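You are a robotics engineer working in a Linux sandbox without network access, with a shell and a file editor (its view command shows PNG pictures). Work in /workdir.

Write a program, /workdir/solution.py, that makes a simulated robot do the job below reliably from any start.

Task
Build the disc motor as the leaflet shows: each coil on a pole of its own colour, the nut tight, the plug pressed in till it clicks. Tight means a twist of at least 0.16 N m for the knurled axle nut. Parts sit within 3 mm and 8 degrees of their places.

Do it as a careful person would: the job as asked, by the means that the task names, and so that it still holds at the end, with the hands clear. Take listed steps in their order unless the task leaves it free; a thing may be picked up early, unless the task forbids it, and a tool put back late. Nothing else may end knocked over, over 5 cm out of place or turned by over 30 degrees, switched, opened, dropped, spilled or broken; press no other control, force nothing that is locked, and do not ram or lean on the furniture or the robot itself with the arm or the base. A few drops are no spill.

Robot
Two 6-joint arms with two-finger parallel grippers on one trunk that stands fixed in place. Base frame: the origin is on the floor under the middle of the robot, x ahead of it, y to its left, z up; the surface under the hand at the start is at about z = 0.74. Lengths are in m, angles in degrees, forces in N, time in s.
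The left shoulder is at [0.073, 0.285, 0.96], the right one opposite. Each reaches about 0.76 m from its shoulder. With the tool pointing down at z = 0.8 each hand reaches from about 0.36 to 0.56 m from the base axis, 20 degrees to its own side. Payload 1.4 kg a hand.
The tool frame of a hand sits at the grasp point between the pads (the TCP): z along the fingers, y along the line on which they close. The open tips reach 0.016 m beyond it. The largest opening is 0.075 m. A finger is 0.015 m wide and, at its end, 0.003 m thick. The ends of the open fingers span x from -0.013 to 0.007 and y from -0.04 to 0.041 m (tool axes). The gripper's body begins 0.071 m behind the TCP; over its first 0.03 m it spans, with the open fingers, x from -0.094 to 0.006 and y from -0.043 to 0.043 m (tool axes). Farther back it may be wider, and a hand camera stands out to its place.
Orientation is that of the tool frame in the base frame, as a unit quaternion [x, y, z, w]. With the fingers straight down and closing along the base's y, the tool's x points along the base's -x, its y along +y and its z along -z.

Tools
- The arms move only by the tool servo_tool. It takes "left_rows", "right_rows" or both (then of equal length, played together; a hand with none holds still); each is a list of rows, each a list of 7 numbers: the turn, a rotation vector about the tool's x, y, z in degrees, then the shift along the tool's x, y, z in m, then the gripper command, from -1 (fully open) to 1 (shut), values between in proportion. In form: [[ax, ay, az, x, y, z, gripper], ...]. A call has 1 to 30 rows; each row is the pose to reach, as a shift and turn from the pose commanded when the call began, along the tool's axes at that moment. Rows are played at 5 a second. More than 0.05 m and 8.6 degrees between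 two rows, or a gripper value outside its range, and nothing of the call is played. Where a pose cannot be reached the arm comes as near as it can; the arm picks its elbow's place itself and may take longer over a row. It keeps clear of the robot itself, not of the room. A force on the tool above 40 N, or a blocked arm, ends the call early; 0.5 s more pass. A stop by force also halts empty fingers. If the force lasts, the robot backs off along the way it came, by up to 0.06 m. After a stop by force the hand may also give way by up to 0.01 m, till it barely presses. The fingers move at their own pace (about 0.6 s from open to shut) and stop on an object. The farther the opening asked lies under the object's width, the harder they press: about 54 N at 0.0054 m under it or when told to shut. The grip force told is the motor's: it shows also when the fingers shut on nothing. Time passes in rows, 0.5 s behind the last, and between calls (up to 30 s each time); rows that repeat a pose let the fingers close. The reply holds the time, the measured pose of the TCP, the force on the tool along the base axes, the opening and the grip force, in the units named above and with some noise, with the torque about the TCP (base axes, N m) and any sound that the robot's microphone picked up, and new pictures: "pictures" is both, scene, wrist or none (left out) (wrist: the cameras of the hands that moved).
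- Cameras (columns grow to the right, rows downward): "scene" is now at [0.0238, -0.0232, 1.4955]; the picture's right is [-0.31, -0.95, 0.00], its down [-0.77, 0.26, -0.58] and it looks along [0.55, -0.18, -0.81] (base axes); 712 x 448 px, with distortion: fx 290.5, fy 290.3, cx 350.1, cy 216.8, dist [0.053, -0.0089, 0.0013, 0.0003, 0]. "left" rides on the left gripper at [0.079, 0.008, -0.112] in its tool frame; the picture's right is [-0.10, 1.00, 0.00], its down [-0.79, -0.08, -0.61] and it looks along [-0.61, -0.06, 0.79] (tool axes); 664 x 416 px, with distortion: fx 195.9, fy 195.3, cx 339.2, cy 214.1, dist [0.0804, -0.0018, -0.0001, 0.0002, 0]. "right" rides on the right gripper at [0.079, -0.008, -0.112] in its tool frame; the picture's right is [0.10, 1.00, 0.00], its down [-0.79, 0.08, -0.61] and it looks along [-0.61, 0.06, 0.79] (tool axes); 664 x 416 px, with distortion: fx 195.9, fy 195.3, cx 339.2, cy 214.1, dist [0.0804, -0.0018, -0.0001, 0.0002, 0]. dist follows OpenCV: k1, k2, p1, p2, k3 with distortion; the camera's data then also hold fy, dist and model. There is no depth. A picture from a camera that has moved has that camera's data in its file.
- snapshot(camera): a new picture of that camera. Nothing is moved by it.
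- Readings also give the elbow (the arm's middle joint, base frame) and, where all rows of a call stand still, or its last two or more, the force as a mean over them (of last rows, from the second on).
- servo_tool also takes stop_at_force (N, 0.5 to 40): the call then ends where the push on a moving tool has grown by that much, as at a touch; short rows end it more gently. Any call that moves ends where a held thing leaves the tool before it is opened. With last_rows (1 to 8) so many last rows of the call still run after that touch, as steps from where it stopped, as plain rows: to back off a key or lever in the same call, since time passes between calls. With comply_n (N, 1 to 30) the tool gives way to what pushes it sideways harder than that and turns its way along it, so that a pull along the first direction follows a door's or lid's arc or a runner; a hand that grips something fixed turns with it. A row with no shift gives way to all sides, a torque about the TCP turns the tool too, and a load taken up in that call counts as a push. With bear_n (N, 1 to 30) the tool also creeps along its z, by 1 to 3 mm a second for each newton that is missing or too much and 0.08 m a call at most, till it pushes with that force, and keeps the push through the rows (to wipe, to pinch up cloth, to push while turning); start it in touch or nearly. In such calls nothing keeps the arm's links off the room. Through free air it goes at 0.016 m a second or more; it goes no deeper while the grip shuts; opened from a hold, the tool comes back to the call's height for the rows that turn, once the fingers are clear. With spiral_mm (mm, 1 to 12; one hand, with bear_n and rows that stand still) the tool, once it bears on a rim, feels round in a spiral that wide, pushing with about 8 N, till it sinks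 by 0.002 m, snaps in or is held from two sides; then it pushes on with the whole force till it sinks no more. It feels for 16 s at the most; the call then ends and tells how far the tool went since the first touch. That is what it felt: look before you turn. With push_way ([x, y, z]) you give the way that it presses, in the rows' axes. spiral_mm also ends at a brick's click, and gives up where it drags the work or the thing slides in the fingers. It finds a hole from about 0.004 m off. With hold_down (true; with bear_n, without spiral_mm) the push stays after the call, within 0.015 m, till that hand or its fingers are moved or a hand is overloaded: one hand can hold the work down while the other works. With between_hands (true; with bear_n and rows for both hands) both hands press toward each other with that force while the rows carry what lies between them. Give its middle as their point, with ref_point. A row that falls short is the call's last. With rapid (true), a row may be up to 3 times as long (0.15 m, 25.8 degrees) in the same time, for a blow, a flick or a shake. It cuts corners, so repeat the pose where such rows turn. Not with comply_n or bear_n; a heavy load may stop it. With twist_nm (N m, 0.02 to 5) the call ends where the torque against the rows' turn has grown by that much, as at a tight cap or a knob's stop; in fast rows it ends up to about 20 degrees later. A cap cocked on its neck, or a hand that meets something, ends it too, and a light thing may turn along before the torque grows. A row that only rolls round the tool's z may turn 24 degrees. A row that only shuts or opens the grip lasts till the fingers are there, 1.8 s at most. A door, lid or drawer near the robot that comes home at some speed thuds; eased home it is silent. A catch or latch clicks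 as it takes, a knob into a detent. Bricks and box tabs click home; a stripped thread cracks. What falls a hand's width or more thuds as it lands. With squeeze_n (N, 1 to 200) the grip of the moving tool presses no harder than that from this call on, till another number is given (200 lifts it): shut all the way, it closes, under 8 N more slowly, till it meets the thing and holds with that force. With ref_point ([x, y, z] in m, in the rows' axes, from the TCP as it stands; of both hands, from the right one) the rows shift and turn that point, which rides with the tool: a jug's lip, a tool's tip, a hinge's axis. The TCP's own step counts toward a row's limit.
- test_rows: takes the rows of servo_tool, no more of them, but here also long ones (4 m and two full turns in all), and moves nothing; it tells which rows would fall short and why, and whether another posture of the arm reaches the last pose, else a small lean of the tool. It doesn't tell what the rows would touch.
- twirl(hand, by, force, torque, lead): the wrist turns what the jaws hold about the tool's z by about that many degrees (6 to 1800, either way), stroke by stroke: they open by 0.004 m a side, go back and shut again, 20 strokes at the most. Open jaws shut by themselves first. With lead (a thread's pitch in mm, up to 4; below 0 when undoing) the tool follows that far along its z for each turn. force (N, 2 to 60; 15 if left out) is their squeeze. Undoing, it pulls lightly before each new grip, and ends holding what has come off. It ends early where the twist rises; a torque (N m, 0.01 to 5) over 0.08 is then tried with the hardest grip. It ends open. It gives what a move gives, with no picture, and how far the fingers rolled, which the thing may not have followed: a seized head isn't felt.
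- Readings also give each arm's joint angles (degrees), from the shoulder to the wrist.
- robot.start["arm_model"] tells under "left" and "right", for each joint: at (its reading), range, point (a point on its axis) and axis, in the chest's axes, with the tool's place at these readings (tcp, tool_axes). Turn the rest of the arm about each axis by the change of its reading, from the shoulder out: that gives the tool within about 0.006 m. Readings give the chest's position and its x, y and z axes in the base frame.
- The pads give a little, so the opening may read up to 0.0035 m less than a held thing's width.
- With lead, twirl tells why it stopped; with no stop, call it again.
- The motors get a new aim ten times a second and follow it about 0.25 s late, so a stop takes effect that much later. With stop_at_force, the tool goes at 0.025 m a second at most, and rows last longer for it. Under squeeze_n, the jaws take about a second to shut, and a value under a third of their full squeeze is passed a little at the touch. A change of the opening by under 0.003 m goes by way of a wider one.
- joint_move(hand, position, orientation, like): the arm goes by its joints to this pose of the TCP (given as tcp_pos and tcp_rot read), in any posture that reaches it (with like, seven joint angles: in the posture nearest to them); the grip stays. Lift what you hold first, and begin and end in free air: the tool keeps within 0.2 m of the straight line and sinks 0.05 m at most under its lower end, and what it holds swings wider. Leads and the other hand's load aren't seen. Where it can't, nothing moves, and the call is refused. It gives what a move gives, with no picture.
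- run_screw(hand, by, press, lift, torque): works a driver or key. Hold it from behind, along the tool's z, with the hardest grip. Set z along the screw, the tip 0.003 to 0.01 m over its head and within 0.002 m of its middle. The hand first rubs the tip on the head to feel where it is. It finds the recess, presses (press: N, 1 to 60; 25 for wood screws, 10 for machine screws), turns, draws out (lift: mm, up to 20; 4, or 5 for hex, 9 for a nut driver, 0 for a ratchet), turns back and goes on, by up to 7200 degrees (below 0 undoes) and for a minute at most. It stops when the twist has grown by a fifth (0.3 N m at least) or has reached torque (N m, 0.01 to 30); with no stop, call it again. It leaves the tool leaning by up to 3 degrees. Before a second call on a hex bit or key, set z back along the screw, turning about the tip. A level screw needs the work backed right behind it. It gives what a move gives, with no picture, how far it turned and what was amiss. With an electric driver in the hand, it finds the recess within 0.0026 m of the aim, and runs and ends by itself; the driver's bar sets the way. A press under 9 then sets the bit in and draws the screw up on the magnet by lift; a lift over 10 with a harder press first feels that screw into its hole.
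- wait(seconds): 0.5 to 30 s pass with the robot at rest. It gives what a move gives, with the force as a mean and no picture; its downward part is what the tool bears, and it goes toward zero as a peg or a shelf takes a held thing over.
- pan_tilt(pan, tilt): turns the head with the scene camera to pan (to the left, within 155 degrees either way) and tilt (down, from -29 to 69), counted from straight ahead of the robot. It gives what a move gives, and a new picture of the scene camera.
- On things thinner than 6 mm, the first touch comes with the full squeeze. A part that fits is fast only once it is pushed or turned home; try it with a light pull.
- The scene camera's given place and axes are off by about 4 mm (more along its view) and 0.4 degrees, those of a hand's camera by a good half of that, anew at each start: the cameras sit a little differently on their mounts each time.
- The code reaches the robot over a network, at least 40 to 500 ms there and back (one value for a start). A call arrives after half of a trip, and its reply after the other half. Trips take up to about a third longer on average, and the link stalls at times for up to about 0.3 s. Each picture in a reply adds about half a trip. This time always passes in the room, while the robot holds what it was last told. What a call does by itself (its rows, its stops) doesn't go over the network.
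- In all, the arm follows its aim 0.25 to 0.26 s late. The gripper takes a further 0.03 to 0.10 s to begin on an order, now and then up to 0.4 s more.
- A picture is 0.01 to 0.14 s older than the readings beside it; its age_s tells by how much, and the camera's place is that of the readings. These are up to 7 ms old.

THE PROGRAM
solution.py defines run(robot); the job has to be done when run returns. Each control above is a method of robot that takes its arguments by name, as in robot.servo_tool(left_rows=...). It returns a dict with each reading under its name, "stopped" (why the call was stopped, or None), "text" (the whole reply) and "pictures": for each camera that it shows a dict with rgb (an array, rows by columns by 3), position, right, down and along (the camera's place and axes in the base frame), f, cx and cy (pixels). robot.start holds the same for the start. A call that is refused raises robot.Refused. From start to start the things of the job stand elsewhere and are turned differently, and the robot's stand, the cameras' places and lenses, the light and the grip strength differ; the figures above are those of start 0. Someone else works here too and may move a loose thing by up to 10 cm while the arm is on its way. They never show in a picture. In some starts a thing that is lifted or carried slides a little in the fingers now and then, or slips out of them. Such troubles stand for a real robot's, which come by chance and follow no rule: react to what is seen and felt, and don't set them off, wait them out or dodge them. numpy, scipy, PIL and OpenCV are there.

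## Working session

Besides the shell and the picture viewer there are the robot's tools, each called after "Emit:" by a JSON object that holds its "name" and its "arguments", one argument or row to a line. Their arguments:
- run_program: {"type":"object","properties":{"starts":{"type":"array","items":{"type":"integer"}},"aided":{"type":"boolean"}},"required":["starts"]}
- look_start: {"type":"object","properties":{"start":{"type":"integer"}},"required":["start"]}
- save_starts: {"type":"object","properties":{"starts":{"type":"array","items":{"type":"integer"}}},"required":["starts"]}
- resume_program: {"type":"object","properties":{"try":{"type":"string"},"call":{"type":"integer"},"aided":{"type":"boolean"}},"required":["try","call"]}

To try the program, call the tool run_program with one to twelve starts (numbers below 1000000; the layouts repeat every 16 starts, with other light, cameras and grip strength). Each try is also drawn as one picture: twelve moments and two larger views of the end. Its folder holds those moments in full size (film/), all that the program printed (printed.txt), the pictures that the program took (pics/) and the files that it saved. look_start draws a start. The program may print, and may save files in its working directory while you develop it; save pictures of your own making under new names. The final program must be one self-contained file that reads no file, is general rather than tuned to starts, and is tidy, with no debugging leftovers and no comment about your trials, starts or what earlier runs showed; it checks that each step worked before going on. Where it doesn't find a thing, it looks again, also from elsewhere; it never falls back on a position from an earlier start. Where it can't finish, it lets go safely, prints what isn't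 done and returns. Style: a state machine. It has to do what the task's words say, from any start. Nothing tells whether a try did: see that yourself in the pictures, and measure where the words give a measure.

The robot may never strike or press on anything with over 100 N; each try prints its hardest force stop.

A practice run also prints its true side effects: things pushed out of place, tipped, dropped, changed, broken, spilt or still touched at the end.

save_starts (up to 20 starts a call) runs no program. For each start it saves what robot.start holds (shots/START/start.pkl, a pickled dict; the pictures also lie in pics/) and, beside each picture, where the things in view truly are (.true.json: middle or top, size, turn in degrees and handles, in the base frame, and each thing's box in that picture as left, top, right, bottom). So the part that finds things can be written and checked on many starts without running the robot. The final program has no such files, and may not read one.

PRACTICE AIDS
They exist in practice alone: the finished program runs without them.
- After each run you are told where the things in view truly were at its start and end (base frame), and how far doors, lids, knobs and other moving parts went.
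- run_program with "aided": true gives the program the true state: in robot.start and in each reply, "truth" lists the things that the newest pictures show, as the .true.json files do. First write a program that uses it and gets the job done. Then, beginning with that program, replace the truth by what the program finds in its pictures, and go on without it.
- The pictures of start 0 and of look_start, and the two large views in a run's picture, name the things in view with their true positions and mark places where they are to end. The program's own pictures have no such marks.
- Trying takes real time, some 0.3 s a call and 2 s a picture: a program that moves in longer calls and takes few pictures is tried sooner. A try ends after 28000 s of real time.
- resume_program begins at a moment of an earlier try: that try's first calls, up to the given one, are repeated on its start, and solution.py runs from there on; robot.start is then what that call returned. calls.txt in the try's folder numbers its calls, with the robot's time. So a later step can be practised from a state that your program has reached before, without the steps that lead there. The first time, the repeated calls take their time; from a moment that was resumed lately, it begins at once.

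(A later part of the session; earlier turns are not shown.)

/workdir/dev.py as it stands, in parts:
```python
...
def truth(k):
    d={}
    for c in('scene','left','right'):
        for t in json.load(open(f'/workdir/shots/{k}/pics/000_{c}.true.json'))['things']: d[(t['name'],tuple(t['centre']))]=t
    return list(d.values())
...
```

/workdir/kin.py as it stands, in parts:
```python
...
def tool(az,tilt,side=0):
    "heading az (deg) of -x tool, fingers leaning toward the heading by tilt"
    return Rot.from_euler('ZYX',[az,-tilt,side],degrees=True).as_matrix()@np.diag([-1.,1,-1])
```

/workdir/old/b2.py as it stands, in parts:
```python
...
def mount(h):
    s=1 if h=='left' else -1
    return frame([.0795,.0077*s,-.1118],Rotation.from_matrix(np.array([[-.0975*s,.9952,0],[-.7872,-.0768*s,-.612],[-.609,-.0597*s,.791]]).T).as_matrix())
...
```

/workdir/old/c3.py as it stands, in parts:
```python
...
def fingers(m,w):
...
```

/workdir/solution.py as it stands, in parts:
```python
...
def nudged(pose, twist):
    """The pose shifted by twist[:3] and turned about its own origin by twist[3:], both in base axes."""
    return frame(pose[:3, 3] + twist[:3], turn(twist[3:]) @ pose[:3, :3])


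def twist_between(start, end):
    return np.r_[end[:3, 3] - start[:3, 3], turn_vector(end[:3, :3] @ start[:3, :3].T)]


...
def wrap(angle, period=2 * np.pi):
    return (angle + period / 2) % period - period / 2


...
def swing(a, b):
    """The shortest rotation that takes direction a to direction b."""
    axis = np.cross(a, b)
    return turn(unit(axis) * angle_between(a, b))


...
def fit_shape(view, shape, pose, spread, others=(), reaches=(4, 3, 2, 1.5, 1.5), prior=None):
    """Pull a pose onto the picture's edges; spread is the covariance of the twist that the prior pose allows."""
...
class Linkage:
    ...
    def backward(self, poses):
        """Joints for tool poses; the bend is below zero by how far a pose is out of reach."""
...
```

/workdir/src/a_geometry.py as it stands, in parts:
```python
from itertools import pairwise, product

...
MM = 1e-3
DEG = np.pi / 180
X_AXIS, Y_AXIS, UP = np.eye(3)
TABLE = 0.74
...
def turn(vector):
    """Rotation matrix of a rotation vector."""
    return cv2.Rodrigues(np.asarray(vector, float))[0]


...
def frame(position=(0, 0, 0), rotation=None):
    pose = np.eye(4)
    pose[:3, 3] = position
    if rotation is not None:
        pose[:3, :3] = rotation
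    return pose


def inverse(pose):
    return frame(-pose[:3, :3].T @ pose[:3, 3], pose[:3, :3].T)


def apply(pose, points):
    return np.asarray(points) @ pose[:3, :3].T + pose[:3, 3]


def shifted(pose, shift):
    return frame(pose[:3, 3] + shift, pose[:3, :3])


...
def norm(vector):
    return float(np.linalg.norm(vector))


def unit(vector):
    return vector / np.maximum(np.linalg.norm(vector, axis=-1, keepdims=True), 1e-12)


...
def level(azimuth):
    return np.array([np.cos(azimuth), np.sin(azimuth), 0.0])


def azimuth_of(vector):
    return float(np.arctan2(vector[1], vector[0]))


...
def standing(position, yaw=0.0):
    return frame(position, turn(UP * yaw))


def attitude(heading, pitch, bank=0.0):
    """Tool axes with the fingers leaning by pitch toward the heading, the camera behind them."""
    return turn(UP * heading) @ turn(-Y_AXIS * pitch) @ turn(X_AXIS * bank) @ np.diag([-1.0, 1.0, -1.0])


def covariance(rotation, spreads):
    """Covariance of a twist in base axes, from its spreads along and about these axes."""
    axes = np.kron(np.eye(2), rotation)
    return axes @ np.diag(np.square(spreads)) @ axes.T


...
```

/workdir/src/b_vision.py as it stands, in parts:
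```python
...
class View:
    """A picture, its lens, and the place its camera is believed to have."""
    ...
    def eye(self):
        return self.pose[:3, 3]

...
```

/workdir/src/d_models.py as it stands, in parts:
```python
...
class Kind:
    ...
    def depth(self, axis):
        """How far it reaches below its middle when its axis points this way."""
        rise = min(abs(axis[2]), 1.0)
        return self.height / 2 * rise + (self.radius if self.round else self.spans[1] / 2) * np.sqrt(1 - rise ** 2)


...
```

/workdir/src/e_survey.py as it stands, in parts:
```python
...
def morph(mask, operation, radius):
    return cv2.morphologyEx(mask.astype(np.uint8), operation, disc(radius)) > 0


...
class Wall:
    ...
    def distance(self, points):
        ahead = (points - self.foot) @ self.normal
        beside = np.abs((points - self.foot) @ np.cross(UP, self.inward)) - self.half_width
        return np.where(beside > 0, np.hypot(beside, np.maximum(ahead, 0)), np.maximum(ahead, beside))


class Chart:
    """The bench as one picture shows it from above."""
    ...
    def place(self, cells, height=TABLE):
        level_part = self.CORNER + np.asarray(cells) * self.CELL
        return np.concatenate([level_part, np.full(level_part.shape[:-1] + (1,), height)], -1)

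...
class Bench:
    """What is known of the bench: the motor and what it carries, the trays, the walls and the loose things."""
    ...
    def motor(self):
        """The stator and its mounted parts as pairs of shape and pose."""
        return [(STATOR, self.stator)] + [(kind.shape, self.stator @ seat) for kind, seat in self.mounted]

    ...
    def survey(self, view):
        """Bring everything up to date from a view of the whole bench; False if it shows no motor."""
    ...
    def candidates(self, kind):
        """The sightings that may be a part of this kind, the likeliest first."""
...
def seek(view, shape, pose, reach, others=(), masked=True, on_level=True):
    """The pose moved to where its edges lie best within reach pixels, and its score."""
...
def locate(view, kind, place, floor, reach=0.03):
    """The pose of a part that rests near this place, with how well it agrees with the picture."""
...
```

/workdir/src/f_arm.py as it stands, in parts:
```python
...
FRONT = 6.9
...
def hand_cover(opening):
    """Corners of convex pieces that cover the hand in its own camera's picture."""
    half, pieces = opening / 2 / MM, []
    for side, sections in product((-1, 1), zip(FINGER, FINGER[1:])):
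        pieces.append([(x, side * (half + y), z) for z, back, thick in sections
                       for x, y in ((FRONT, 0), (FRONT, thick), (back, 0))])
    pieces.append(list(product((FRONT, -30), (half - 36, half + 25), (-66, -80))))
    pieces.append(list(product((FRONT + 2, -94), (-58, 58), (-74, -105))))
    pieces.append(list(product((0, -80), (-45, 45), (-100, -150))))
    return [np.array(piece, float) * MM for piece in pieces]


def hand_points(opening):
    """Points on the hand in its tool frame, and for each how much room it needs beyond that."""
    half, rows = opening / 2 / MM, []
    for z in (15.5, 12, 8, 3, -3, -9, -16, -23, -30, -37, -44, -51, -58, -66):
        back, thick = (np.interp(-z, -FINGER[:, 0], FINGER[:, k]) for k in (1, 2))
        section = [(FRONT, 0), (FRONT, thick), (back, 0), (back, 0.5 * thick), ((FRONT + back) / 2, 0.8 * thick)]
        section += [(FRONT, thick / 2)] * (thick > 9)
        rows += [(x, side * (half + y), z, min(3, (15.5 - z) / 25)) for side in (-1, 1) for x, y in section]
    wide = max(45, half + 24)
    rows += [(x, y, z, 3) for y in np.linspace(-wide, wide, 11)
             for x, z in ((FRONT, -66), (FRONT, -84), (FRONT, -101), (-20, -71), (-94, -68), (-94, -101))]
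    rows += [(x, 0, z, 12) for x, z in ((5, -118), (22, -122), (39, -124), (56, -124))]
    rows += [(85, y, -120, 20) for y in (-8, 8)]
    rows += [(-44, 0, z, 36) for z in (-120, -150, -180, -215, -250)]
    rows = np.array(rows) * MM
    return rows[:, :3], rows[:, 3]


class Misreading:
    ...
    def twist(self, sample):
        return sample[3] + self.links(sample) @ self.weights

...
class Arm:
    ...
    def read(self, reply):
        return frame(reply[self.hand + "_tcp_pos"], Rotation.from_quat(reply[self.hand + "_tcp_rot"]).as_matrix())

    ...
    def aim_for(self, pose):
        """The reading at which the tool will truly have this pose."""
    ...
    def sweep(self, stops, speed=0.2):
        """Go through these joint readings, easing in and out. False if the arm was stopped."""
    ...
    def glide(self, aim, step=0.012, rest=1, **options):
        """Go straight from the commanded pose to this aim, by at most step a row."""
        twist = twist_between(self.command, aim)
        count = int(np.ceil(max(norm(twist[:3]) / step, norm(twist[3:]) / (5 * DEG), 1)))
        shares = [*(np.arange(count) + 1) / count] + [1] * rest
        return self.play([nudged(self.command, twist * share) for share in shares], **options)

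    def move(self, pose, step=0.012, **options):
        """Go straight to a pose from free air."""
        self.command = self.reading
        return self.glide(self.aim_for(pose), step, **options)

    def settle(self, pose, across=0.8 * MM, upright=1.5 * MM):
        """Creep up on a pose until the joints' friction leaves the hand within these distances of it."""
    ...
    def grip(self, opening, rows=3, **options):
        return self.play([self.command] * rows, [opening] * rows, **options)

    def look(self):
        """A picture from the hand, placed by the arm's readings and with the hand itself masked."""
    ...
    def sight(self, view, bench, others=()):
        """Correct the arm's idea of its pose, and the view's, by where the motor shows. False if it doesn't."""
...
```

View /workdir/v/a.png

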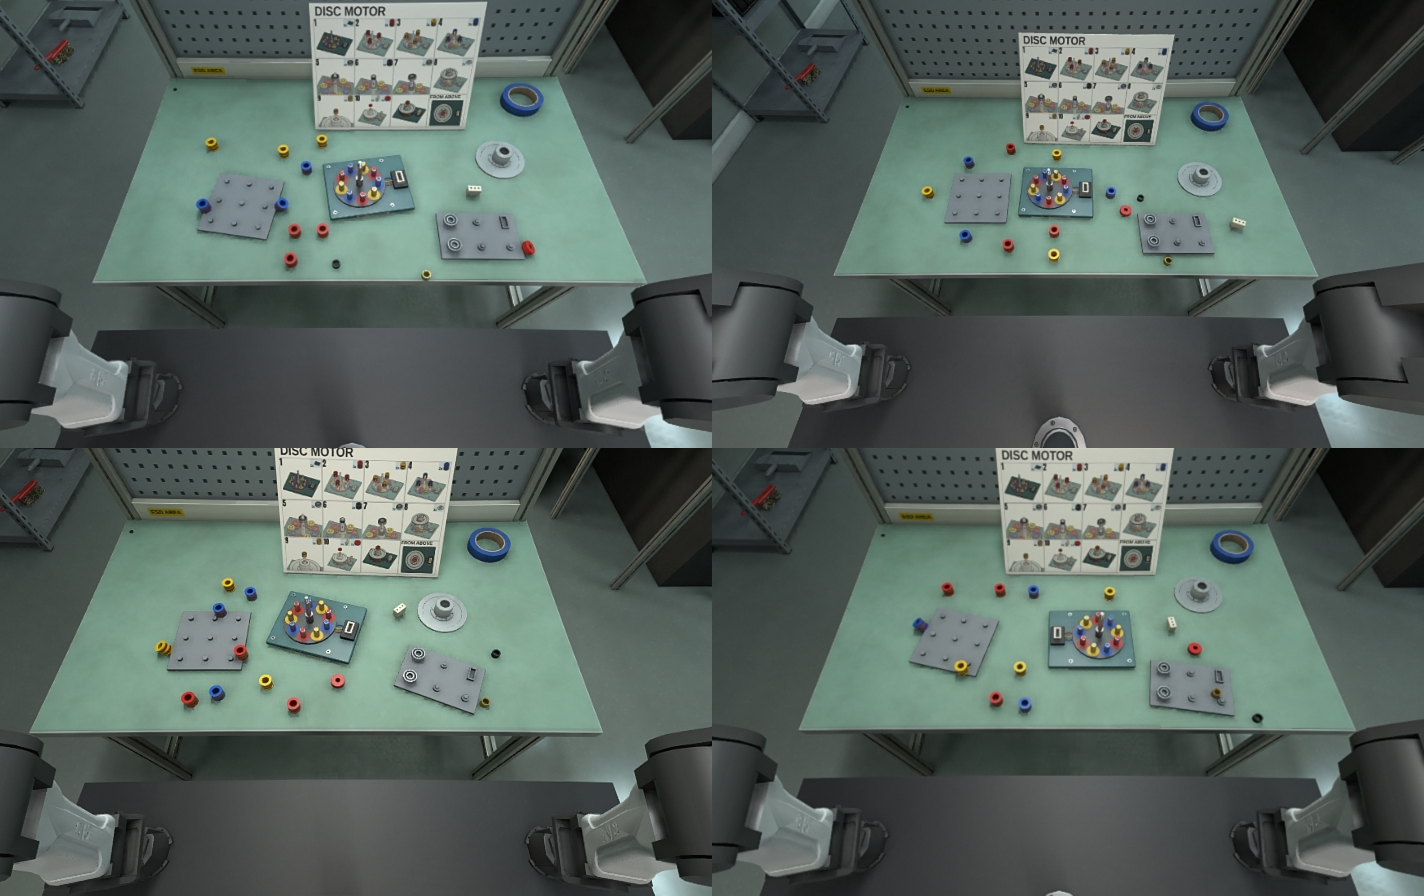

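```bash
cd /workdir && cat > src/g_plan.py <<'E'


# ---------------------------------------------------------------- planning

PLATFORM = np.array([-0.4, -0.42, 0.0, 0.17, 0.42, 0.895])
HOVER = 55 * MM  # from this far above a grasp the hand looks at the part
TIP_ROOM = 2.5 * MM
PICK_PLAY, RELEASE_PLAY = 14 * MM, 7 * MM  # how much wider than a part the fingers stand


class Room:
    """What a hand must keep clear of. Heights over the bench and the trays count threefold: they are well known."""

    def __init__(self, bench, without=None):
        columns = [[*apply(pose, [x, y, top]), radius] for shape, pose in bench.motor() + bench.trays
                   for x, y, radius, _, top in shape.cylinders]
        for each in bench.sightings:
            if each is not without:
                height = 0.04 if each.radius > 0.03 else min(1.7 * each.radius, 0.032)
                columns.append([*each.position[:2], bench.floor(each.position) + height, each.radius + 2 * MM])
        self.columns = np.array(columns, np.float32)
        self.blocks = [(np.eye(4), PLATFORM, 1)]
        self.blocks += [(inverse(pose), box, 1) for shape, pose in bench.motor() for box in shape.boxes]
        self.blocks += [(inverse(pose), box, 3) for shape, pose in bench.trays for box in shape.boxes]
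        self.walls = bench.walls

    def gaps(self, points, pads=0.0):
        """How far each point, grown by its pad, is from the nearest thing."""
        gaps = 3 * (points[..., 2] - TABLE - pads)
        for wall in self.walls:
            gaps = np.minimum(gaps, wall.distance(points) - pads - 4 * MM)
        for back, box, weight in self.blocks:
            x, y, z = np.moveaxis(apply(back, points), -1, 0)
            beside = np.maximum(np.maximum(box[0] - x, x - box[3]), np.maximum(box[1] - y, y - box[4]))
            gaps = np.minimum(gaps, np.maximum(beside - pads, weight * (z - box[5] - pads)))
        low = points[..., 2] - pads < self.columns[:, 2].max() + 0.04
        if low.any():
            near = points[low].astype(np.float32)[:, None]
            beside = np.hypot(near[..., 0] - self.columns[:, 0], near[..., 1] - self.columns[:, 1]) - self.columns[:, 3]
            nearest = np.maximum(beside, near[..., 2] - self.columns[:, 2]).min(1)
            gaps[low] = np.minimum(gaps[low], nearest - np.broadcast_to(pads, low.shape)[low])
        return np.minimum(gaps, 0.04)

    def clearance(self, poses, body):
        """The least gap round a body of points and pads, at each of these poses."""
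        points, pads = body
        chunks = [poses[first:first + 64] for first in range(0, len(poses), 64)]
        return np.concatenate([np.zeros(0)] + [
            self.gaps(points @ chunk[:, :3, :3].transpose(0, 2, 1) + chunk[:, None, :3, 3], pads).min(1)
            for chunk in chunks])


def laden(opening, kind, held):
    """The hand's points and pads together with those of the part in it."""
    around = np.array([level(angle) for angle in np.linspace(0, 2 * np.pi, 24, endpoint=False)])
    rings = [around * kind.radius * share + UP * kind.height * end for share in (0.5, 1) for end in (-0.5, 0.5)]
    points, pads = hand_points(opening)
    return np.vstack([points, apply(held, np.vstack(rings))]), np.r_[pads, np.zeros(4 * len(around))]


def raised(poses, shifts):
    poses = poses.copy()
    poses[..., :3, 3] += shifts
    return poses


def way_out(poses):
    """The way nearest to upward in which open fingers slide off a part."""
    closing = poses[..., :3, 1]
    return unit(UP - closing * closing[..., 2:])


def strain(arm, poses):
    """How awkward these poses are for the arm; infinite where it cannot take them."""
    joints = arm.joints(poses)
    slack = arm.linkage.slack(joints)
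    cost = (np.square(np.maximum(45 * DEG - joints[..., 2], 0) / (15 * DEG)) + np.maximum(15 * DEG - slack, 0) / (10 * DEG)
            + 0.4 * np.square(joints[..., 4:] / (60 * DEG)).sum(-1))
    return np.where((slack > 4 * DEG) & (joints[..., 2] > 10 * DEG), cost, np.inf)


def effort(arm, room, poses, opening, rise, extra=0.0):
    """The cost of working at these poses, coming from and leaving by rise; infinite where that cannot be done."""
    cost = np.maximum(strain(arm, poses), strain(arm, raised(poses, rise))) + extra
    able = np.isfinite(cost)
    clearance = room.clearance(poses[able], hand_points(opening))
    cost[able] += np.where(clearance > 0.5 * MM, 6 * MM / (np.abs(clearance) + 1 * MM), np.inf)
    return cost


def spins(kind):
    """The turns about its axis that leave a part as it was."""
    return np.array([standing((0, 0, 0), yaw) for yaw in np.arange(0, 360, 10 if kind.round else 180) * DEG])


class Grasp:
    """A way to hold a part: the tool's pose in the part's frame, and the width between the pads."""

    def __init__(self, rotation, height, span, cost):
        self.tool, self.span, self.cost = frame(UP * height - rotation @ ANCHOR, rotation), span, cost


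def side_grasps(kind):
    return [Grasp(attitude(quarter * np.pi / 2, pitch * DEG), kind.grip, span, abs(pitch - 10) / 40)
            for quarter, span in enumerate(kind.spans) for pitch in range(-60, 91, 5)]


def end_grasps(kind):
    return [Grasp(attitude(0, np.pi / 2) @ turn(UP * np.pi / 2), 0, kind.height, 1)]


class Pick:
    """How an arm takes a part: its grasp, the tool's pose, and the part's pose turned to suit the grasp."""

    def __init__(self, cost=np.inf, arm=None, grasp=None, tool=None, part=None):
        self.cost, self.arm, self.grasp, self.tool, self.part = cost, arm, grasp, tool, part
        self.goal = None

    @property
    def hover(self):
        return shifted(self.tool, way_out(self.tool) * HOVER)


def picks(arm, room, kind, pose, grasps, cants=(0,)):
    """The best pick of a resting part with each of these grasps; a cant leans the pads against its sides."""
    floor = pose[2, 3] - kind.depth(pose[:3, 2]) - (4 * MM if kind is BEARING and pose[2, 3] > TABLE + 0.018 else 0)
    if kind.round:
        pose = pose @ standing((0, 0, 0), azimuth_of(-pose[2, :3]))
    ways = pose @ spins(kind)
    if kind.reversible:
        ways = np.concatenate([ways, ways @ frame(rotation=turn(X_AXIS * np.pi))])
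    leans = np.array([frame(UP * kind.grip, turn(X_AXIS * cant)) @ frame(-UP * kind.grip) for cant in cants])
    ways = (ways[:, None] @ leans).reshape(-1, 4, 4)
    extra = np.resize(np.abs(cants) / (6 * DEG), len(ways))
    found = []
    for grasp in grasps:
        tools, opening = ways @ grasp.tool, grasp.span + PICK_PLAY
        tips = hand_points(opening)[0][:10]
        out = way_out(tools)
        lift = np.maximum(floor + TIP_ROOM - (tools[:, 2, :3] @ tips.T + tools[:, 2, 3:]).min(1), 0)
        tools = raised(tools, out * lift[:, None])
        usable = (lift < 4.5 * MM) & (out[:, 2] > 0.8)
        cost = effort(arm, room, tools, opening, out * HOVER, np.where(usable, extra + lift / (3 * MM), np.inf))
        best = cost.argmin()
        found.append(Pick(cost[best] + grasp.cost, arm, grasp, tools[best], ways[best]))
    return found


class Goal:
    """The poses at which a part may be let go, what each costs, and from how far above it is brought there.

    seats names for each pose the seat on the motor that it serves; on the bench there is none.
    """

    def __init__(self, poses, costs, rises, seats=None):
        self.poses, self.costs, self.rises, self.seats = np.array(poses), np.array(costs), np.array(rises), seats

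    def best(self, arm, room, tool, span):
        """The cost and the index of the best pose for a hand whose pose in the part's frame is tool."""
        cost = effort(arm, room, self.poses @ tool, span + RELEASE_PLAY, UP * self.rises[:, None], self.costs)
        return float(cost.min()), int(cost.argmin())


class Seat:
    """A place on the motor, in millimetres: where the part's foot ends, the top of what it goes over or into,
    and how far short of its end it may be let go to slide home."""

    def __init__(self, kind, at, foot, mouth, slides=0.0):
        self.kind = kind
        self.pose = frame(np.r_[at, foot] * MM + UP * kind.height / 2)
        self.travel, self.slides = (mouth - foot) * MM, slides * MM


def motor_goal(stator, seats):
    rows = [(stator @ shifted(seat.pose, UP * short) @ spin, short / (12 * MM), seat.travel - short + 0.02, seat)
            for seat in seats for short in np.unique([0, seat.slides / 2, seat.slides]) for spin in spins(seat.kind)]
    return Goal(*zip(*rows))


def upright_goal(kind, spot, yaw=0.0):
    """Standing on the bench; a round part that is let go leaning a little rights itself."""
    leans = (0, -10, 10, -20, 20) if kind.round and kind is not ROTOR else (0,)
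    rows = []
    for spin, lean in product(spins(kind), leans):
        rotation = turn(UP * yaw) @ spin[:3, :3] @ turn(Y_AXIS * lean * DEG)
        rows.append((frame(spot + UP * kind.depth(rotation[:, 2]), rotation), abs(lean) / 6, 0.04))
    return Goal(*zip(*rows))


def lying_goal(kind, spot, azimuth):
    """Lying on the bench with its axis along this azimuth."""
    poses = [frame(spot + UP * kind.radius, turn(UP * (azimuth + flip)) @ turn(Y_AXIS * np.pi / 2)) @ spin
             for flip in (0, np.pi) for spin in spins(kind)]
    return Goal(poses, np.zeros(len(poses)), np.full(len(poses), 0.04))


def best_move(options, goal, room):
    """Of these picks, the one that brings the part to the goal most easily."""
    best = Pick()
    for pick in sorted(options, key=lambda each: each.cost):
        if pick.cost < best.cost:
            cost = pick.cost + goal.best(pick.arm, room, pick.grasp.tool, pick.grasp.span)[0]
            if cost < best.cost:
                best = Pick(cost, pick.arm, pick.grasp, pick.tool, pick.part)
                best.goal = goal
    return best


def free_spots(bench, room, kind, arms):
    """Free places on the bench, the handiest for all of these arms first."""
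    chart = bench.chart
    mat = morph(chart.bench, cv2.MORPH_ERODE, int((kind.radius + 0.04) / Chart.CELL))
    spots = chart.place(np.argwhere(mat[::5, ::5]) * 5)
    around = np.array([level(angle) * share for angle in np.arange(12) * np.pi / 6 for share in (0.3, 0.65, 1)])
    gaps = room.gaps(spots[:, None] + around * (kind.radius + 5 * MM) + UP * 9 * MM).min(1)
    cost = sum(np.square((np.linalg.norm((spots - arm.linkage.base)[:, :2], axis=1) - 0.42) / 0.1) for arm in arms)
    cost = cost + (0.027 - gaps) / 0.004
    chosen = []
    for spot in spots[gaps > 0.012][cost[gaps > 0.012].argsort()]:
        if len(chosen) < 10 and all(norm(spot - other) > 0.05 for other in chosen):
            chosen.append(spot)
    return chosen


def viewpoints(arm, room, target, distance, headings=(0, -30, 30)):
    """For each heading off the arm's own, the handiest pose from which its camera sees the target between open fingers."""
    found, outward = [], azimuth_of(target - arm.linkage.base)
    sightline = np.array([-np.sin(15 * DEG), 0, np.cos(15 * DEG)])
    for heading in headings:
        rows = [(attitude(outward + heading * DEG, pitch * DEG), far) for pitch in range(-20, 60, 5)
                for far in distance + np.arange(4) * 0.04]
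        poses = np.array([frame(target - axes @ (arm.mount[:3, 3] + sightline * far), axes) for axes, far in rows])
        cost = strain(arm, poses) + [(far - distance) / 0.04 - axes[2, 0] * np.sign(-axes[2, 0]) for axes, far in rows]
        cost[room.clearance(poses, hand_points(WIDEST)) < 0.025] = np.inf
        if np.isfinite(cost.min()):
            found.append(poses[cost.argmin()])
    return found


def tucked(yaw):
    return np.array([yaw, -15 * DEG, 95 * DEG, 60 * DEG, 0, 0])


def parking(arm):
    return np.array([120 * arm.side, 8, 82, 75, 0, 0]) * DEG


def route(arm, room, goal, body):
    """Joint stops that bring a body of points clear of everything to a goal pose, or None."""
    def climb(pose, height):
        steps = np.linspace(0, max(height - pose[2, 3], 0), 5)
        return list(arm.joints(np.array([shifted(pose, UP * step) for step in steps])))

    start, best = arm.pose, (0.0, None)
    enough = min(0.02, 0.8 * room.clearance(np.array([start, goal]), body).min())
    for through_tuck, height in product((False, True), TABLE + np.array([0, 0.12, 0.16, 0.2, 0.26])):
        first, last = climb(start, height), climb(goal, height)[::-1]
        stops = first + [tucked(first[-1][0]), tucked(last[0][0])] * through_tuck + last
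        joints = np.vstack([np.linspace(a, b, 2 + int(norm(b - a) / (1.5 * DEG))) for a, b in pairwise(stops)])
        if arm.linkage.slack(joints).min() > 0:
            clearance = room.clearance(arm.poses(joints), body).min()
            if clearance >= enough:
                return stops[1:]
            best = max(best, (clearance, stops[1:]), key=lambda each: each[0])
    return best[1]
E
cat > t_plan.py <<'E'
from dev import *
class R: pass
def setup(k):
    start,rep=pickle.load(open(f'data/park{k}.pkl','rb'));r=R();r.start=start
    b=Bench();assert b.survey(View(rep[0]['pictures']['scene']))
    return b,[Arm(r,h) for h in('left','right')]
STEPS=[[Seat(COILS[c],at,POLE_FOOT,POLE_TOP,16) for at,cc in zip(POLES,POLE_COLOURS) if cc==c] for c in('red','yellow','blue')]
STEPS+=[[Seat(BEARING,(0,0),45.7,AXLE_TOP,20)],[Seat(SPACER,(0,0),55.7,AXLE_TOP,16)],[Seat(ROTOR,(0,0),47,AXLE_TOP,0)],[Seat(COLLAR,(0,0),77.7,AXLE_TOP,12)],[Seat(NUT,(0,0),105,AXLE_TOP)],[Seat(PLUG,SOCKET,22.3,SOCKET_TOP)]]
if __name__=='__main__':
  for k in map(int,sys.argv[1:]):
    b,arms=setup(k);print('layout',k)
    for seats in STEPS:
        kind=seats[0].kind;goal=motor_goal(b.stator,seats);n=3 if 'coil' in kind.name else 2 if kind is BEARING else 1
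        out=[]
        for s in b.candidates(kind)[:n]:
            t=time.time();room=Room(b,s);pose=frame([*s.position[:2],b.floor(s.position)+kind.height/2+(.006 if kind is BEARING else 0)])
            opts=[p for a in arms for p in picks(a,room,kind,pose,side_grasps(kind))]
            m=best_move(opts,goal,room)
            if m.arm: out.append('%s %.1f p%.0f %.1fs'%(m.arm.hand[0],m.cost,np.degrees(np.arccos(-m.tool[2,2])),time.time()-t))
            else: out.append('NO(pick %.1f)'%min(p.cost for p in opts))
        print('  ',kind.name,len(b.candidates(kind)),out)
        for seat in seats: b.mounted.append((kind,seat.pose))
        for s in b.candidates(kind)[:n]: b.sightings.remove(s)
E
python t_plan.py 1 3 13
```

```text
layout 1Traceback (most recent call last):
  File "/workdir/t_plan.py", line 17, in <module>
    opts=[p for a in arms for p in picks(a,room,kind,pose,side_grasps(kind))]
                                   ~~~~~^^^^^^^^^^^^^^^^^^^^^^^^^^^^^^^^^^^^
  File "/workdir/src/g_plan.py", line 138, in picks
    tips = hand_points(opening)[0][:10]
           ~~~~~~~~~~~^^^^^^^^^
  File "/workdir/src/f_arm.py", line 51, in hand_points
    section += [(FRONT, thick / 2)] * (thick > 9)
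               ~~~~~~~~~~~~~~~~~~~~~^~~~~~~~~~~~~
TypeError: can't multiply sequence by non-int of type 'numpy.bool'
```

```bash
cd /workdir && python - <<'E'
p='src/f_arm.py';s=open(p).read()
s=s.replace("section += [(FRONT, thick / 2)] * (thick > 9)","section += [(FRONT, thick / 2)] if thick > 9 else []")
s=s.replace("pieces.append(list(product((FRONT, -30), (half - 36, half + 25), (-66, -80))))","pieces.append(list(product((FRONT, -30), (-half - 25, half + 25), (-66, -80))))")
s=s.replace("def hand_points(opening):","@lru_cache\ndef hand_points(opening):")
open(p,'w').write(s)
p='src/a_geometry.py';s=open(p).read()
s=s.replace("from itertools import","from functools import lru_cache\nfrom itertools import")
open(p,'w').write(s)
E
python t_plan.py 1 3 13
```

```text
layout 1
   red coil 6 ['l 1.7 p25 0.5s', 'l 1.6 p25 0.3s', 'l 1.4 p25 0.4s']
   yellow coil 6 ['l 2.7 p50 0.1s', 'l 2.1 p40 0.1s', 'l 2.0 p40 0.2s']
   blue coil 5 ['l 2.1 p40 0.2s', 'l 2.8 p40 0.5s', 'l 2.8 p40 0.3s']
   bearing 5 ['r 1.4 p30 0.3s', 'r 1.4 p30 0.2s']
   spacer 1 ['r 2.6 p30 0.4s']
   rotor 1 ['r 1.1 p30 0.1s']
   collar 2 ['r 2.6 p30 0.3s']
   nut 1 ['r 2.2 p30 0.2s']
   plug 1 ['r 2.2 p20 0.1s']
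layout 3
   red coil 6 ['l 2.3 p45 0.1s', 'l 1.3 p25 0.5s', 'l 1.4 p25 0.5s']
   yellow coil 6 ['l 6.7 p50 0.1s', 'l 1.1 p20 0.3s', 'l 1.1 p20 0.5s']
   blue coil 5 ['l 1.9 p40 0.2s', 'r 1.9 p30 0.4s', 'l 1.8 p30 0.5s']
   bearing 5 ['r 1.6 p35 0.3s', 'r 1.6 p35 0.2s']
   spacer 1 ['r 2.9 p35 0.2s']
   rotor 1 ['r 1.4 p40 0.1s']
   collar 2 ['r 3.3 p35 0.3s']
   nut 1 ['r 1.5 p35 0.2s']
   plug 1 ['r 1.8 p20 0.1s']
layout 13
   red coil 6 ['r 1.8 p40 0.4s', 'r 1.6 p25 0.5s', 'l 1.6 p35 0.6s']
   yellow coil 6 ['l 5.3 p55 0.1s', 'l 1.5 p25 0.5s', 'l 3.1 p45 0.1s']
   blue coil 5 ['NO(pick inf)', 'r 1.8 p30 0.6s', 'l 1.9 p40 0.4s']
   bearing 5 ['r 1.6 p35 0.3s', 'r 1.6 p35 0.2s']
   spacer 1 ['r 2.9 p35 0.3s']
   rotor 1 ['r 1.5 p40 0.1s']
   collar 2 ['r 2.7 p35 0.3s']
   nut 1 ['r 1.4 p35 0.2s']
   plug 1 ['r 1.8 p20 0.1s']
```

```bash
cd /workdir && cat > src/h_job.py <<'E'


# ---------------------------------------------------------------- the job

def leaflet_steps():
    """The seats to be filled, step by step; within a step their order is free."""
    steps = [[Seat(COILS[colour], at, POLE_FOOT, POLE_TOP, 16) for at, own in zip(POLES, POLE_COLOURS) if own == colour]
             for colour in ("red", "yellow", "blue")]
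    stack = ((BEARING, 45.7, 12), (SPACER, 55.7, 12), (BEARING, 67.7, 12), (ROTOR, 47, 0), (COLLAR, 77.7, 12), (NUT, 105, 0))
    steps += [[Seat(kind, (0, 0), foot, AXLE_TOP, slides)] for kind, foot, slides in stack]
    return steps + [[Seat(PLUG, SOCKET, 22.3, SOCKET_TOP)]]


class Estimate:
    """A part's pose with the covariance of its twist."""

    LOOSE = np.square([4 * MM] * 3 + [5 * DEG] * 3)

    def __init__(self, pose, doubt):
        self.pose, self.doubt = pose, doubt

    def within(self, other):
        """The same estimate in the frame of another pose."""
        axes = np.kron(np.eye(2), other[:3, :3].T)
        return Estimate(inverse(other) @ self.pose, axes @ self.doubt @ axes.T)

    def measure(self, view, shape, reach, masked=True):
        start, _ = seek(view, shape, self.pose, reach, masked=masked, on_level=False)
        start = shifted(self.pose, start[:3, 3] - self.pose[:3, 3])
        return fit_shape(view, shape, start, np.diag(self.LOOSE), masked=masked)

    def take(self, fit, eye):
        """Weigh in a fit; how far off it lies from the eye is known only by its size, and so less well."""
        ray = np.r_[fit.pose[:3, 3] - eye, 0, 0, 0]
        noise = np.linalg.inv(fit.information + np.diag(1 / self.LOOSE)) + np.outer(ray, ray) * 0.01 ** 2
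        gain = self.doubt @ np.linalg.inv(self.doubt + noise + covariance(np.eye(3), [0.1 * MM] * 3 + [1.5 * DEG] * 3))
        self.pose = nudged(self.pose, gain @ twist_between(self.pose, fit.pose))
        self.doubt = self.doubt - gain @ self.doubt


class Setback(Exception):
    """Something did not work out; the job takes stock and tries again."""


class Job:
    """The state machine. Each state is a method that gives the next one."""

    def __init__(self, robot):
        self.robot, self.bench = robot, Bench()
        self.arms = [Arm(robot, hand) for hand in ("left", "right")]
        self.steps = leaflet_steps()
        self.setbacks = 0
        self.rejected = []
        self.arm = self.sighting = self.part = self.pick = self.held = self.seat = self.target = None

    @property
    def kind(self):
        return self.steps[0][0].kind

    def run(self):
        state = self.begin
        while state:
            try:
                state = state()
            except (Setback, self.robot.Refused) as trouble:
                print(f"{self.kind.name}: {trouble}")
                self.setbacks += 1
                state = self.recover

    # ------------------------------------------------------------ helpers

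    def room(self):
        return Room(self.bench, self.sighting)

    def travel(self, arm, pose, room=None):
        body = laden(arm.opening, self.kind, self.held.pose) if self.held else hand_points(arm.opening)
        stops = route(arm, room or self.room(), pose, body)
        if stops is None:
            raise Setback("no clear way for the arm")
        if not arm.sweep(stops):
            raise Setback("the arm was stopped on its way")

    def park(self):
        for arm in self.arms:
            if not arm.parked:
                self.travel(arm, arm.poses(parking(arm)), Room(self.bench))
                arm.parked = True

    def calibrate(self, arm):
        """Teach an arm where it truly is, from a few views of the motor."""
        arm.opening = WIDEST
        for heading in (0, -30, 30, -15, 15):
            if len(arm.misreading.samples) >= 3 and arm.mount_known:
                return
            for pose in viewpoints(arm, Room(self.bench), apply(self.bench.stator, UP * 0.03), 0.26, [heading]):
                self.travel(arm, pose, Room(self.bench))
                arm.sight(arm.look(), self.bench)

    def plan(self, pose):
        """The best way to bring the part that rests in this pose to the motor, or else to a better place."""
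        kind, room = self.kind, self.room()
        options = [pick for arm in self.arms for pick in picks(arm, room, kind, pose, side_grasps(kind))]
        return best_move(options, motor_goal(self.bench.stator, self.steps[0]), room)

    def check_hold(self, view):
        """Measure anew how the part lies in the fingers; False if it is gone."""
        arm, held = self.arm, self.held
        if abs(arm.width - self.pick.grasp.span) > 5 * MM:
            return False
        placed, view.pose = view.pose, arm.mount
        fit = held.measure(view, self.kind.shape, 10, masked=False)
        view.pose = placed
        if fit.support > 0.4:
            held.take(fit, arm.mount[:3, 3])
        return fit.support > 0.4

    # ------------------------------------------------------------ states

    def begin(self):
        for arm in self.arms:
            arm.sweep([tucked(arm.linkage.backward(arm.reading)[0]), tucked(parking(arm)[0]), parking(arm)])
            arm.parked = True
        return self.survey

    def survey(self):
        self.sighting = None
        self.park()
        if not self.bench.survey(View(self.robot.pan_tilt(pan=0, tilt=60)["pictures"]["scene"])):
            raise Setback("the motor is not in view")
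        return self.choose if self.steps else None

    def choose(self):
        for sighting in self.bench.candidates(self.kind):
            if all(norm(sighting.position - place) > 0.015 for place in self.rejected):
                self.sighting = sighting
                rest = self.bench.floor(sighting.position) + self.kind.height / 2 + 6 * MM * (self.kind is BEARING)
                self.part = Estimate(frame([*sighting.position[:2], rest]), np.eye(6))
                self.pick = self.plan(self.part.pose)
                if self.pick.arm:
                    return self.inspect
        self.rejected = []
        raise Setback("none found")

    def inspect(self):
        arm = self.arm = self.pick.arm
        self.calibrate(arm)
        arm.opening = self.pick.grasp.span + PICK_PLAY
        self.travel(arm, self.pick.hover, Room(self.bench))
        view = arm.look()
        place = self.part.pose[:3, 3]
        floor = self.bench.floor(place) + 6 * MM * (self.kind is BEARING)
        pose, score = locate(view, self.kind, place, floor)
        if score < 0.5:
            self.rejected.append(self.sighting.position)
            return self.survey
        upright = abs(pose[2, 2]) > np.cos(6 * DEG)
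        if upright:
            pose = frame([*pose[:2, 3], floor + self.kind.height / 2], swing(pose[:3, 2], UP * np.sign(pose[2, 2])) @ pose[:3, :3])
        tilt = (0.3 if upright else 5) * DEG
        self.part = Estimate(pose, covariance(np.eye(3), [0.01, 0.01, (1.5 if upright else 4) * MM, tilt, tilt, 5 * DEG]))
        self.part.take(self.part.measure(view, self.kind.shape, 5), view.eye)
        self.pick = self.plan(self.part.pose)
        if not self.pick.arm:
            raise Setback("out of reach")
        change = twist_between(arm.pose, self.pick.hover)
        return self.grasp if self.pick.arm is arm and norm(change[:3]) < 0.04 and norm(change[3:]) < 35 * DEG else self.inspect

    def grasp(self):
        arm, pick = self.arm, self.pick
        arm.opening = pick.grasp.span + PICK_PLAY
        arm.move(shifted(pick.tool, way_out(pick.tool) * 0.035))
        arm.glide(arm.aim_for(shifted(pick.tool, UP * 1 * MM)), 0.007)
        arm.settle(pick.tool, 1.5 * MM, 1.2 * MM)
        arm.grip(0, 2)
        held = Estimate(frame(self.part.pose[:3, 3], pick.part[:3, :3]), self.part.doubt).within(arm.pose)
        axis = held.pose[:3, 2]
        held.pose = frame(held.pose[:3, 3] * [1, 0, 1], swing(axis, axis * [1, 0, 1]) @ held.pose[:3, :3])
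        held.doubt = held.doubt + covariance(np.eye(3), [0.6 * MM, 0.6 * MM, 0.6 * MM, 0.7 * DEG, 0.7 * DEG, 0.7 * DEG])
        self.held = held
        if not self.check_hold(arm.look()):
            raise Setback("the fingers missed it")
        arm.move(shifted(arm.pose, way_out(arm.pose) * 0.04), 0.01)
        return self.carry

    def carry(self):
        arm, goal = self.arm, self.pick.goal
        tool = inverse(self.held.pose)
        cost, index = goal.best(arm, self.room(), tool, self.pick.grasp.span)
        if not np.isfinite(cost):
            raise Setback("it cannot be put in place as it is held")
        self.target, self.seat = goal.poses[index], goal.seats[index]
        self.travel(arm, shifted(self.target, UP * goal.rises[index]) @ tool)
        return self.align

    def align(self):
        arm, seat = self.arm, self.seat
        mouth = (self.bench.stator @ seat.pose)[2, 3] + seat.travel
        entry = frame([*self.target[:2, 3], mouth + 4 * MM], self.target[:3, :3])
        for _ in range(5):
            view = arm.look()
            if not self.check_hold(view):
                raise Setback("it slipped from the fingers")
            seen = arm.sight(view, self.bench, [(self.kind.shape, arm.pose @ self.held.pose)])
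            miss = twist_between(arm.pose @ self.held.pose, entry)
            if seen and norm(miss[:2]) < 1 * MM and abs(miss[2]) < 3 * MM and norm(miss[3:]) < 1.5 * DEG:
                return self.insert
            arm.settle(entry @ inverse(self.held.pose), 0.7 * MM, 2 * MM)
        raise Setback("it could not be lined up")

    def insert(self):
        arm = self.arm
        arm.glide(shifted(arm.command, -UP * ((arm.pose @ self.held.pose)[2, 3] - self.target[2, 3] + 1 * MM)), 0.005,
                  stop_at_force=12)
        short = (arm.pose @ self.held.pose)[2, 3] - self.target[2, 3]
        if short > 4 * MM:
            arm.move(shifted(arm.pose, UP * 0.008))
            return self.align
        return self.release

    def release(self):
        arm = self.arm
        arm.command = arm.reading
        arm.grip(self.pick.grasp.span + RELEASE_PLAY, 2)
        self.held = None
        self.bench.mounted.append((self.kind, self.seat.pose))
        arm.move(shifted(arm.pose, UP * (self.seat.travel + 0.025)))
        return self.verify

    def verify(self):
        arm = self.arm
        arm.sight(arm.look(), self.bench)
        self.steps[0].remove(self.seat)
        self.steps = [step for step in self.steps if step]
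        self.setbacks, self.rejected = 0, []
        return self.survey

    def recover(self):
        return None


def run(robot):
    Job(robot).run()
E
cat > tail.py <<'E'


# ======================================================= development tail
import pickle, time, os, sys, json
np.set_printoptions(precision=1, suppress=True, linewidth=200)
CFG = json.load(open('/workdir/cfg.json'))
LOG = []
class Spy:
    def __init__(s, robot):
        s.r, s.start, s.Refused, s.calls, s.truth, s.time, s.last = robot, robot.start, robot.Refused, 0, {}, 0, None
    def __getattr__(s, name):
        if name.startswith('__'): raise AttributeError(name)
        f = getattr(s.r, name)
        def call(**k):
            s.calls += 1
            rep = f(**k); s.last = rep
            s.time = rep.get('time', s.time)
            if rep.get('truth'): s.truth = rep['truth']
            if rep.get('stopped'): say('   stop', name, rep['stopped'])
            snd = [l for l in rep['text'].splitlines() if 'sound' in l.lower() or 'heard' in l.lower()]
            if snd: say('   snd', snd)
            return rep
        return call
SPY = None
def say(*a):
    print('[%d %.0f]' % (SPY.calls, SPY.time), *a, file=OUT, flush=True)
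def things():
    t = SPY.truth
    return t['things'] if isinstance(t, dict) and 'things' in t else t
def true_rel(job, pos, name):
    """true minus estimated place of a part, in mm, both relative to the stator"""
    T = things()
    if not T: return None
    st = [t for t in T if 'stator' in t['name']]
    if st: job._st = st[0]
    if not hasattr(job, '_st'): return None
    S = job.bench.stator; yaw = azimuth_of(S[:3, 0]); ty = job._st['turn'] * DEG if 'turn' in job._st else yaw
    ty = yaw + wrap(ty - yaw, np.pi)
    St = standing(np.r_[np.array(job._st['centre'][:2]) - .02 * level(ty)[:2], TABLE], ty)
    C = [apply(S @ inverse(St), t['centre']) - pos for t in T if name.split()[-1] in t['name']]
    if not C: return None
    d = min(C, key=norm); h = azimuth_of(job.arm.pose[:3, 2] - job.arm.pose[:3, 0] * 0.5)
    return (turn(-UP * h) @ d / MM)
def keep(tag, **k):
    for n, v in k.items():
        if isinstance(v, View): k[n] = (v.rgb.astype(np.uint8), v.pose.copy(), v.focal, v.centre, v.lens, np.packbits(v.blocked))
    pickle.dump((tag, SPY.calls, k), DUMP); DUMP.flush()
def hook(owner, name, after):
    f = owner[name] if isinstance(owner, dict) else getattr(owner, name)
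    def g(*a, **k):
        r = f(*a, **k); after(r, *a, **k); return r
    g.__name__ = name
    if isinstance(owner, dict): owner[name] = g
    else: setattr(owner, name, g)
exec(open('/workdir/hooks.py').read())
def run(robot):
    global SPY, OUT, DUMP, JOB
    OUT, DUMP = open('log.txt', 'w'), open('dump.pkl', 'wb')
    SPY = Spy(robot)
    if CFG.get('resume'):
        JOB = pickle.load(open(CFG['resume'], 'rb')); SPY.calls = JOB.robot; JOB.robot = SPY
        for a in JOB.arms: a.robot = SPY
        relink(JOB)
        JOB.begin = getattr(JOB, CFG.get('state', 'survey'))
    else: JOB = Job(SPY)
    JOB.run()
    say('END', [s[0].kind.name for s in JOB.steps])
E
cat > hooks.py <<'E'
import io, copy
NAMED = {**{'K' + k.name: k for k in KINDS}, 'S0': STATOR, 'S1': COIL_TRAY, 'S2': PARTS_TRAY}
class P(pickle.Pickler):
    def persistent_id(s, o):
        if isinstance(o, Spy): return 'spy'
        for n, v in NAMED.items():
            if o is v: return n
        if isinstance(o, type) and globals().get(o.__name__) is o: return 'C' + o.__name__
    def reducer_override(s, o):
        if globals().get(type(o).__name__) is type(o) and hasattr(o, '__dict__'):
            import copyreg
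            return copyreg._reconstructor, (type(o), object, None), {k: v for k, v in o.__dict__.items() if k != 'begin'}
        return NotImplemented
class U(pickle.Unpickler):
    def persistent_load(s, n):
        return globals().get('SPY') if n == 'spy' else NAMED[n] if n in NAMED else globals()[n[1:]]
def save_state(job, name):
    ch, job.bench.chart = job.bench.chart, (job.bench.chart if name != 'survey' else None)
    P(open('state_%d_%s.pkl' % (SPY.calls, name), 'wb')).dump(job); job.bench.chart = ch
def mm(v): return None if v is None else np.round(v, 1)
def wrap_state(name):
    f = getattr(Job, name)
    def g(job):
        if name in CFG.get('save', ['survey']): save_state(job, name)
        if name == 'survey' and len(job.bench.mounted) >= CFG.get('stop', 99): return None
        t = time.process_time(); say('==', name, job.kind.name if job.steps else '')
        try: return f(job)
        except Setback as e: say('!!', e); raise
    g.__name__ = name; setattr(Job, name, g)
for _n in 'begin survey choose inspect grasp carry align insert release verify recover set_down drag tighten press give_up finish'.split():
    if hasattr(Job, _n): wrap_state(_n)
FITS = []
hook(globals(), 'fit_shape', lambda r, *a, **k: FITS.append(r))
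def _sight(r, arm, view, bench, others=(), **k):
    f = FITS[-1]; say('   sight', r, 'sup %.2f n %d' % (f.support, f.count), 'corr', mm(twist_between(arm._before, arm.pose) / ([MM] * 3 + [DEG] * 3)))
    keep('sight', view=view, motor=[(k.name, s) for k, s in bench.mounted], stator=bench.stator, ok=r,
         held=(JOB.kind.name, arm.pose @ JOB.held.pose) if JOB.held else None)
    if JOB.held: say('   held true-est', mm(true_rel(JOB, (arm.pose @ JOB.held.pose)[:3, 3], JOB.kind.name)),
                     'off target', mm(((arm.pose @ JOB.held.pose)[:3, 3] - JOB.target[:3, 3]) / MM))
hook(Arm, 'sight', _sight)
def _look(r, arm): arm._before = arm.pose
hook(Arm, 'look', _look)
def _locate(r, view, kind, place, floor, *a, **k):
    say('   locate score %.2f' % r[1], 'moved', mm((r[0][:3, 3] - place) / MM), 'tilt %.0f' % (np.arccos(min(1, abs(r[0][2, 2]))) / DEG),
        'true-est', mm(true_rel(JOB, r[0][:3, 3], kind.name)))
    keep('locate', view=view, kind=kind.name, place=place, floor=floor, pose=r[0], score=r[1])
hook(globals(), 'locate', _locate)
def _hold(r, job, view):
    f = FITS[-1]; H = job.held.pose
    say('   hold', r, 'w %.1f sup %.2f' % (job.arm.width / MM, f.support), 'at', mm(H[:3, 3] / MM), 'raw', mm(f.pose[:3, 3] / MM),
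        'axis', mm(np.array([np.arctan2(-H[0, 2], -H[2, 2]), np.arcsin(H[1, 2])]) / DEG), 'raw', mm(np.array([np.arctan2(-f.pose[0, 2], -f.pose[2, 2]), np.arcsin(f.pose[1, 2])]) / DEG))
    keep('hold', view=view, kind=job.kind.name, mount=job.arm.mount, held=H, raw=f.pose, ok=r)
hook(Job, 'check_hold', _hold)
def _plan(r, job, *a, **k):
    say('   plan', r.arm and r.arm.hand, 'cost %.1f' % r.cost, r.arm and 'joints %s' % mm(r.arm.joints(r.tool) / DEG), r.arm and 'pitch %.0f' % (np.arccos(-r.tool[2, 2]) / DEG))
hook(Job, 'plan', _plan)
def _glide(r, arm, aim, *a, **k):
    if k: say('   glide', k, 'lag', mm(twist_between(aim, arm.reading) / ([MM] * 3 + [DEG] * 3)), 'F', mm(arm.force), 'w %.1f' % (arm.width / MM))
hook(Arm, 'glide', _glide)
E
python - <<'E'
p='/workdir/tail.py';s=open(p).read()
a=s.index("        JOB = pickle.load");b=s.index("        JOB.begin =")
s=s[:a]+"        JOB = U(open(CFG['resume'], 'rb')).load(); SPY.calls = int(CFG['resume'].split('_')[-2])\n"+s[b:]
open(p,'w').write(s)
E
cat > mk <<'E'
#!/bin/bash
# mk '{"stop":2}' builds the development program; mk final builds the final one
cd /workdir
if [ "$1" = final ]; then cat src/*.py > solution.py; else echo "${1:-{\}}" > cfg.json; cat src/*.py tail.py > solution.py; fi
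python -m py_compile solution.py && wc -l solution.py
E
chmod +x mk; ./mk '{"stop":2}'; python - <<'E'
import pickle
s=pickle.load(open('/workdir/runs/004_start2/log.pkl','rb'))
e=s[1][0] if isinstance(s,tuple) else s[0]
print(type(e[3].get('truth')), str(e[3].get('truth'))[:600])
E
```

```text
1790 solution.py
<class 'NoneType'> None
```

```bash
cd /workdir && head -c 900 shots/1/pics/000_scene.true.json; echo; python - <<'E'
from dev import *
print([ (t['name']) for t in truth(1)])
print([t for t in truth(1) if 'stator' in t['name']])
E
```

```text
{"time_s": 0.0, "things": [{"name": "motor stator", "centre": [0.538, -0.04, 0.794], "size": [0.21, 0.17, 0.108], "yaw": -81.0, "tilt": 0, "foot_top_z": [0.74, 0.848], "box": [322, 158, 415, 221]}, {"name": "red bobbin coil", "centre": [0.408, 0.133, 0.752], "size": [0.028, 0.027, 0.024], "yaw": -107.0, "tilt": 0, "foot_top_z": [0.74, 0.764], "box": [288, 223, 301, 239]}, {"name": "yellow bobbin coil", "centre": [0.649, 0.182, 0.752], "size": [0.028, 0.027, 0.024], "yaw": -72.0, "tilt": 0, "foot_top_z": [0.74, 0.764], "box": [278, 144, 290, 158]}, {"name": "blue bobbin coil", "centre": [0.472, 0.355, 0.762], "size": [0.028, 0.027, 0.024], "yaw": -94.0, "tilt": 0, "foot_top_z": [0.75, 0.774], "box": [195, 199, 211, 214]}, {"name": "red bobbin coil", "centre": [0.409, 0.068, 0.752], "size": [0.028, 0.027, 0.024], "yaw": 95.0, "tilt": 0, "foot_top_z": [0.74, 0.764], "box": [316, 223, 329, 2
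['motor stator', 'red bobbin coil', 'yellow bobbin coil', 'blue bobbin coil', 'red bobbin coil', 'yellow bobbin coil', 'blue bobbin coil', 'red bobbin coil', 'yellow bobbin coil', 'blue bobbin coil', 'ball bearing', 'ball bearing', 'bearing spacer', 'rotor disc', 'brass collar', 'knurled axle nut']
[{'name': 'motor stator', 'centre': [0.538, -0.04, 0.794], 'size': [0.21, 0.17, 0.108], 'yaw': -81.0, 'tilt': 0, 'foot_top_z': [0.74, 0.848], 'box': [303, 197, 409, 270]}]
```

```bash
cd /workdir && sed -i "s/job._st\['turn'\] \* DEG if 'turn' in job._st else yaw/job._st['yaw'] * DEG/" tail.py && ./mk '{"stop":2}'
```

```text
1790 solution.py
```

Emit:
{"name": "run_program", "arguments": {
  "starts": [3],
  "aided": true
}}

```text
start 3: the program ran to its end; ended at 1109 s after 967 calls; force stops 0; side effects: dm red3 is still touched; picture: runs/007_start3/film.png
truly, at the start (base frame, m): motor stator middle [0.538, 0.012, 0.794], turned -92.0 degrees; red bobbin coil middle [0.699, 0.158, 0.752], turned -93.0 degrees; yellow bobbin coil middle [0.674, 0.013, 0.752], turned 139.0 degrees; blue bobbin coil middle [0.531, -0.144, 0.752], turned 137.0 degrees; red bobbin coil middle [0.406, 0.017, 0.752], turned -35.0 degrees; yellow bobbin coil middle [0.531, 0.38, 0.752], turned -57.0 degrees; blue bobbin coil middle [0.644, 0.281, 0.752], turned 155.0 degrees; red bobbin coil middle [0.364, 0.137, 0.752], turned -15.0 degrees; yellow bobbin coil middle [0.335, 0.017, 0.752], turned 37.0 degrees; blue bobbin coil middle [0.391, 0.251, 0.752], turned -161.0 degrees; ball bearing middle [0.373, -0.241, 0.761], turned -90.0 degrees; ball bearing middle [0.437, -0.241, 0.761], turned -90.0 degrees; bearing spacer middle [0.517, -0.229, 0.746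], turned 59.0 degrees; rotor disc middle [0.588, -0.412, 0.758], turned -62.0 degrees; brass collar middle [0.323, -0.273, 0.747], turned 173.0 degrees; knurled axle nut middle [0.472, -0.181, 0.748], turned -38.0 degrees
truly, at the end (base frame, m): motor stator middle [0.513, 0.029, 0.794], turned -91.0 degrees; red bobbin coil middle [0.538, 0.089, 0.773], turned -96.0 degrees; yellow bobbin coil middle [0.674, 0.013, 0.752], turned 139.0 degrees; blue bobbin coil middle [0.531, -0.144, 0.752], turned 137.0 degrees; red bobbin coil middle [0.406, 0.017, 0.752], turned -35.0 degrees; red bobbin coil middle [0.468, 0.045, 0.799], turned -74.0 degrees; yellow bobbin coil middle [0.335, 0.017, 0.752], turned 37.0 degrees; blue bobbin coil middle [0.391, 0.251, 0.752], turned -161.0 degrees; ball bearing middle [0.373, -0.241, 0.761], turned -90.0 degrees; ball bearing middle [0.437, -0.241, 0.761], turned -90.0 degrees; bearing spacer middle [0.517, -0.229, 0.746], turned 59.0 degrees; rotor disc middle [0.588, -0.412, 0.758], turned -62.0 degrees; brass collar middle [0.323, -0.273, 0.747], turned 173.0 degrees; knurled axle nut middle [0.472, -0.181, 0.748], turned -38.0 degrees; bridge plug middle [0.427, -0.471, 0.755], turned 156.0 degrees; bobbin holder middle [0.52, 0.235, 0.749], turned -90.0 degrees
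red coil: it could not be lined up
```

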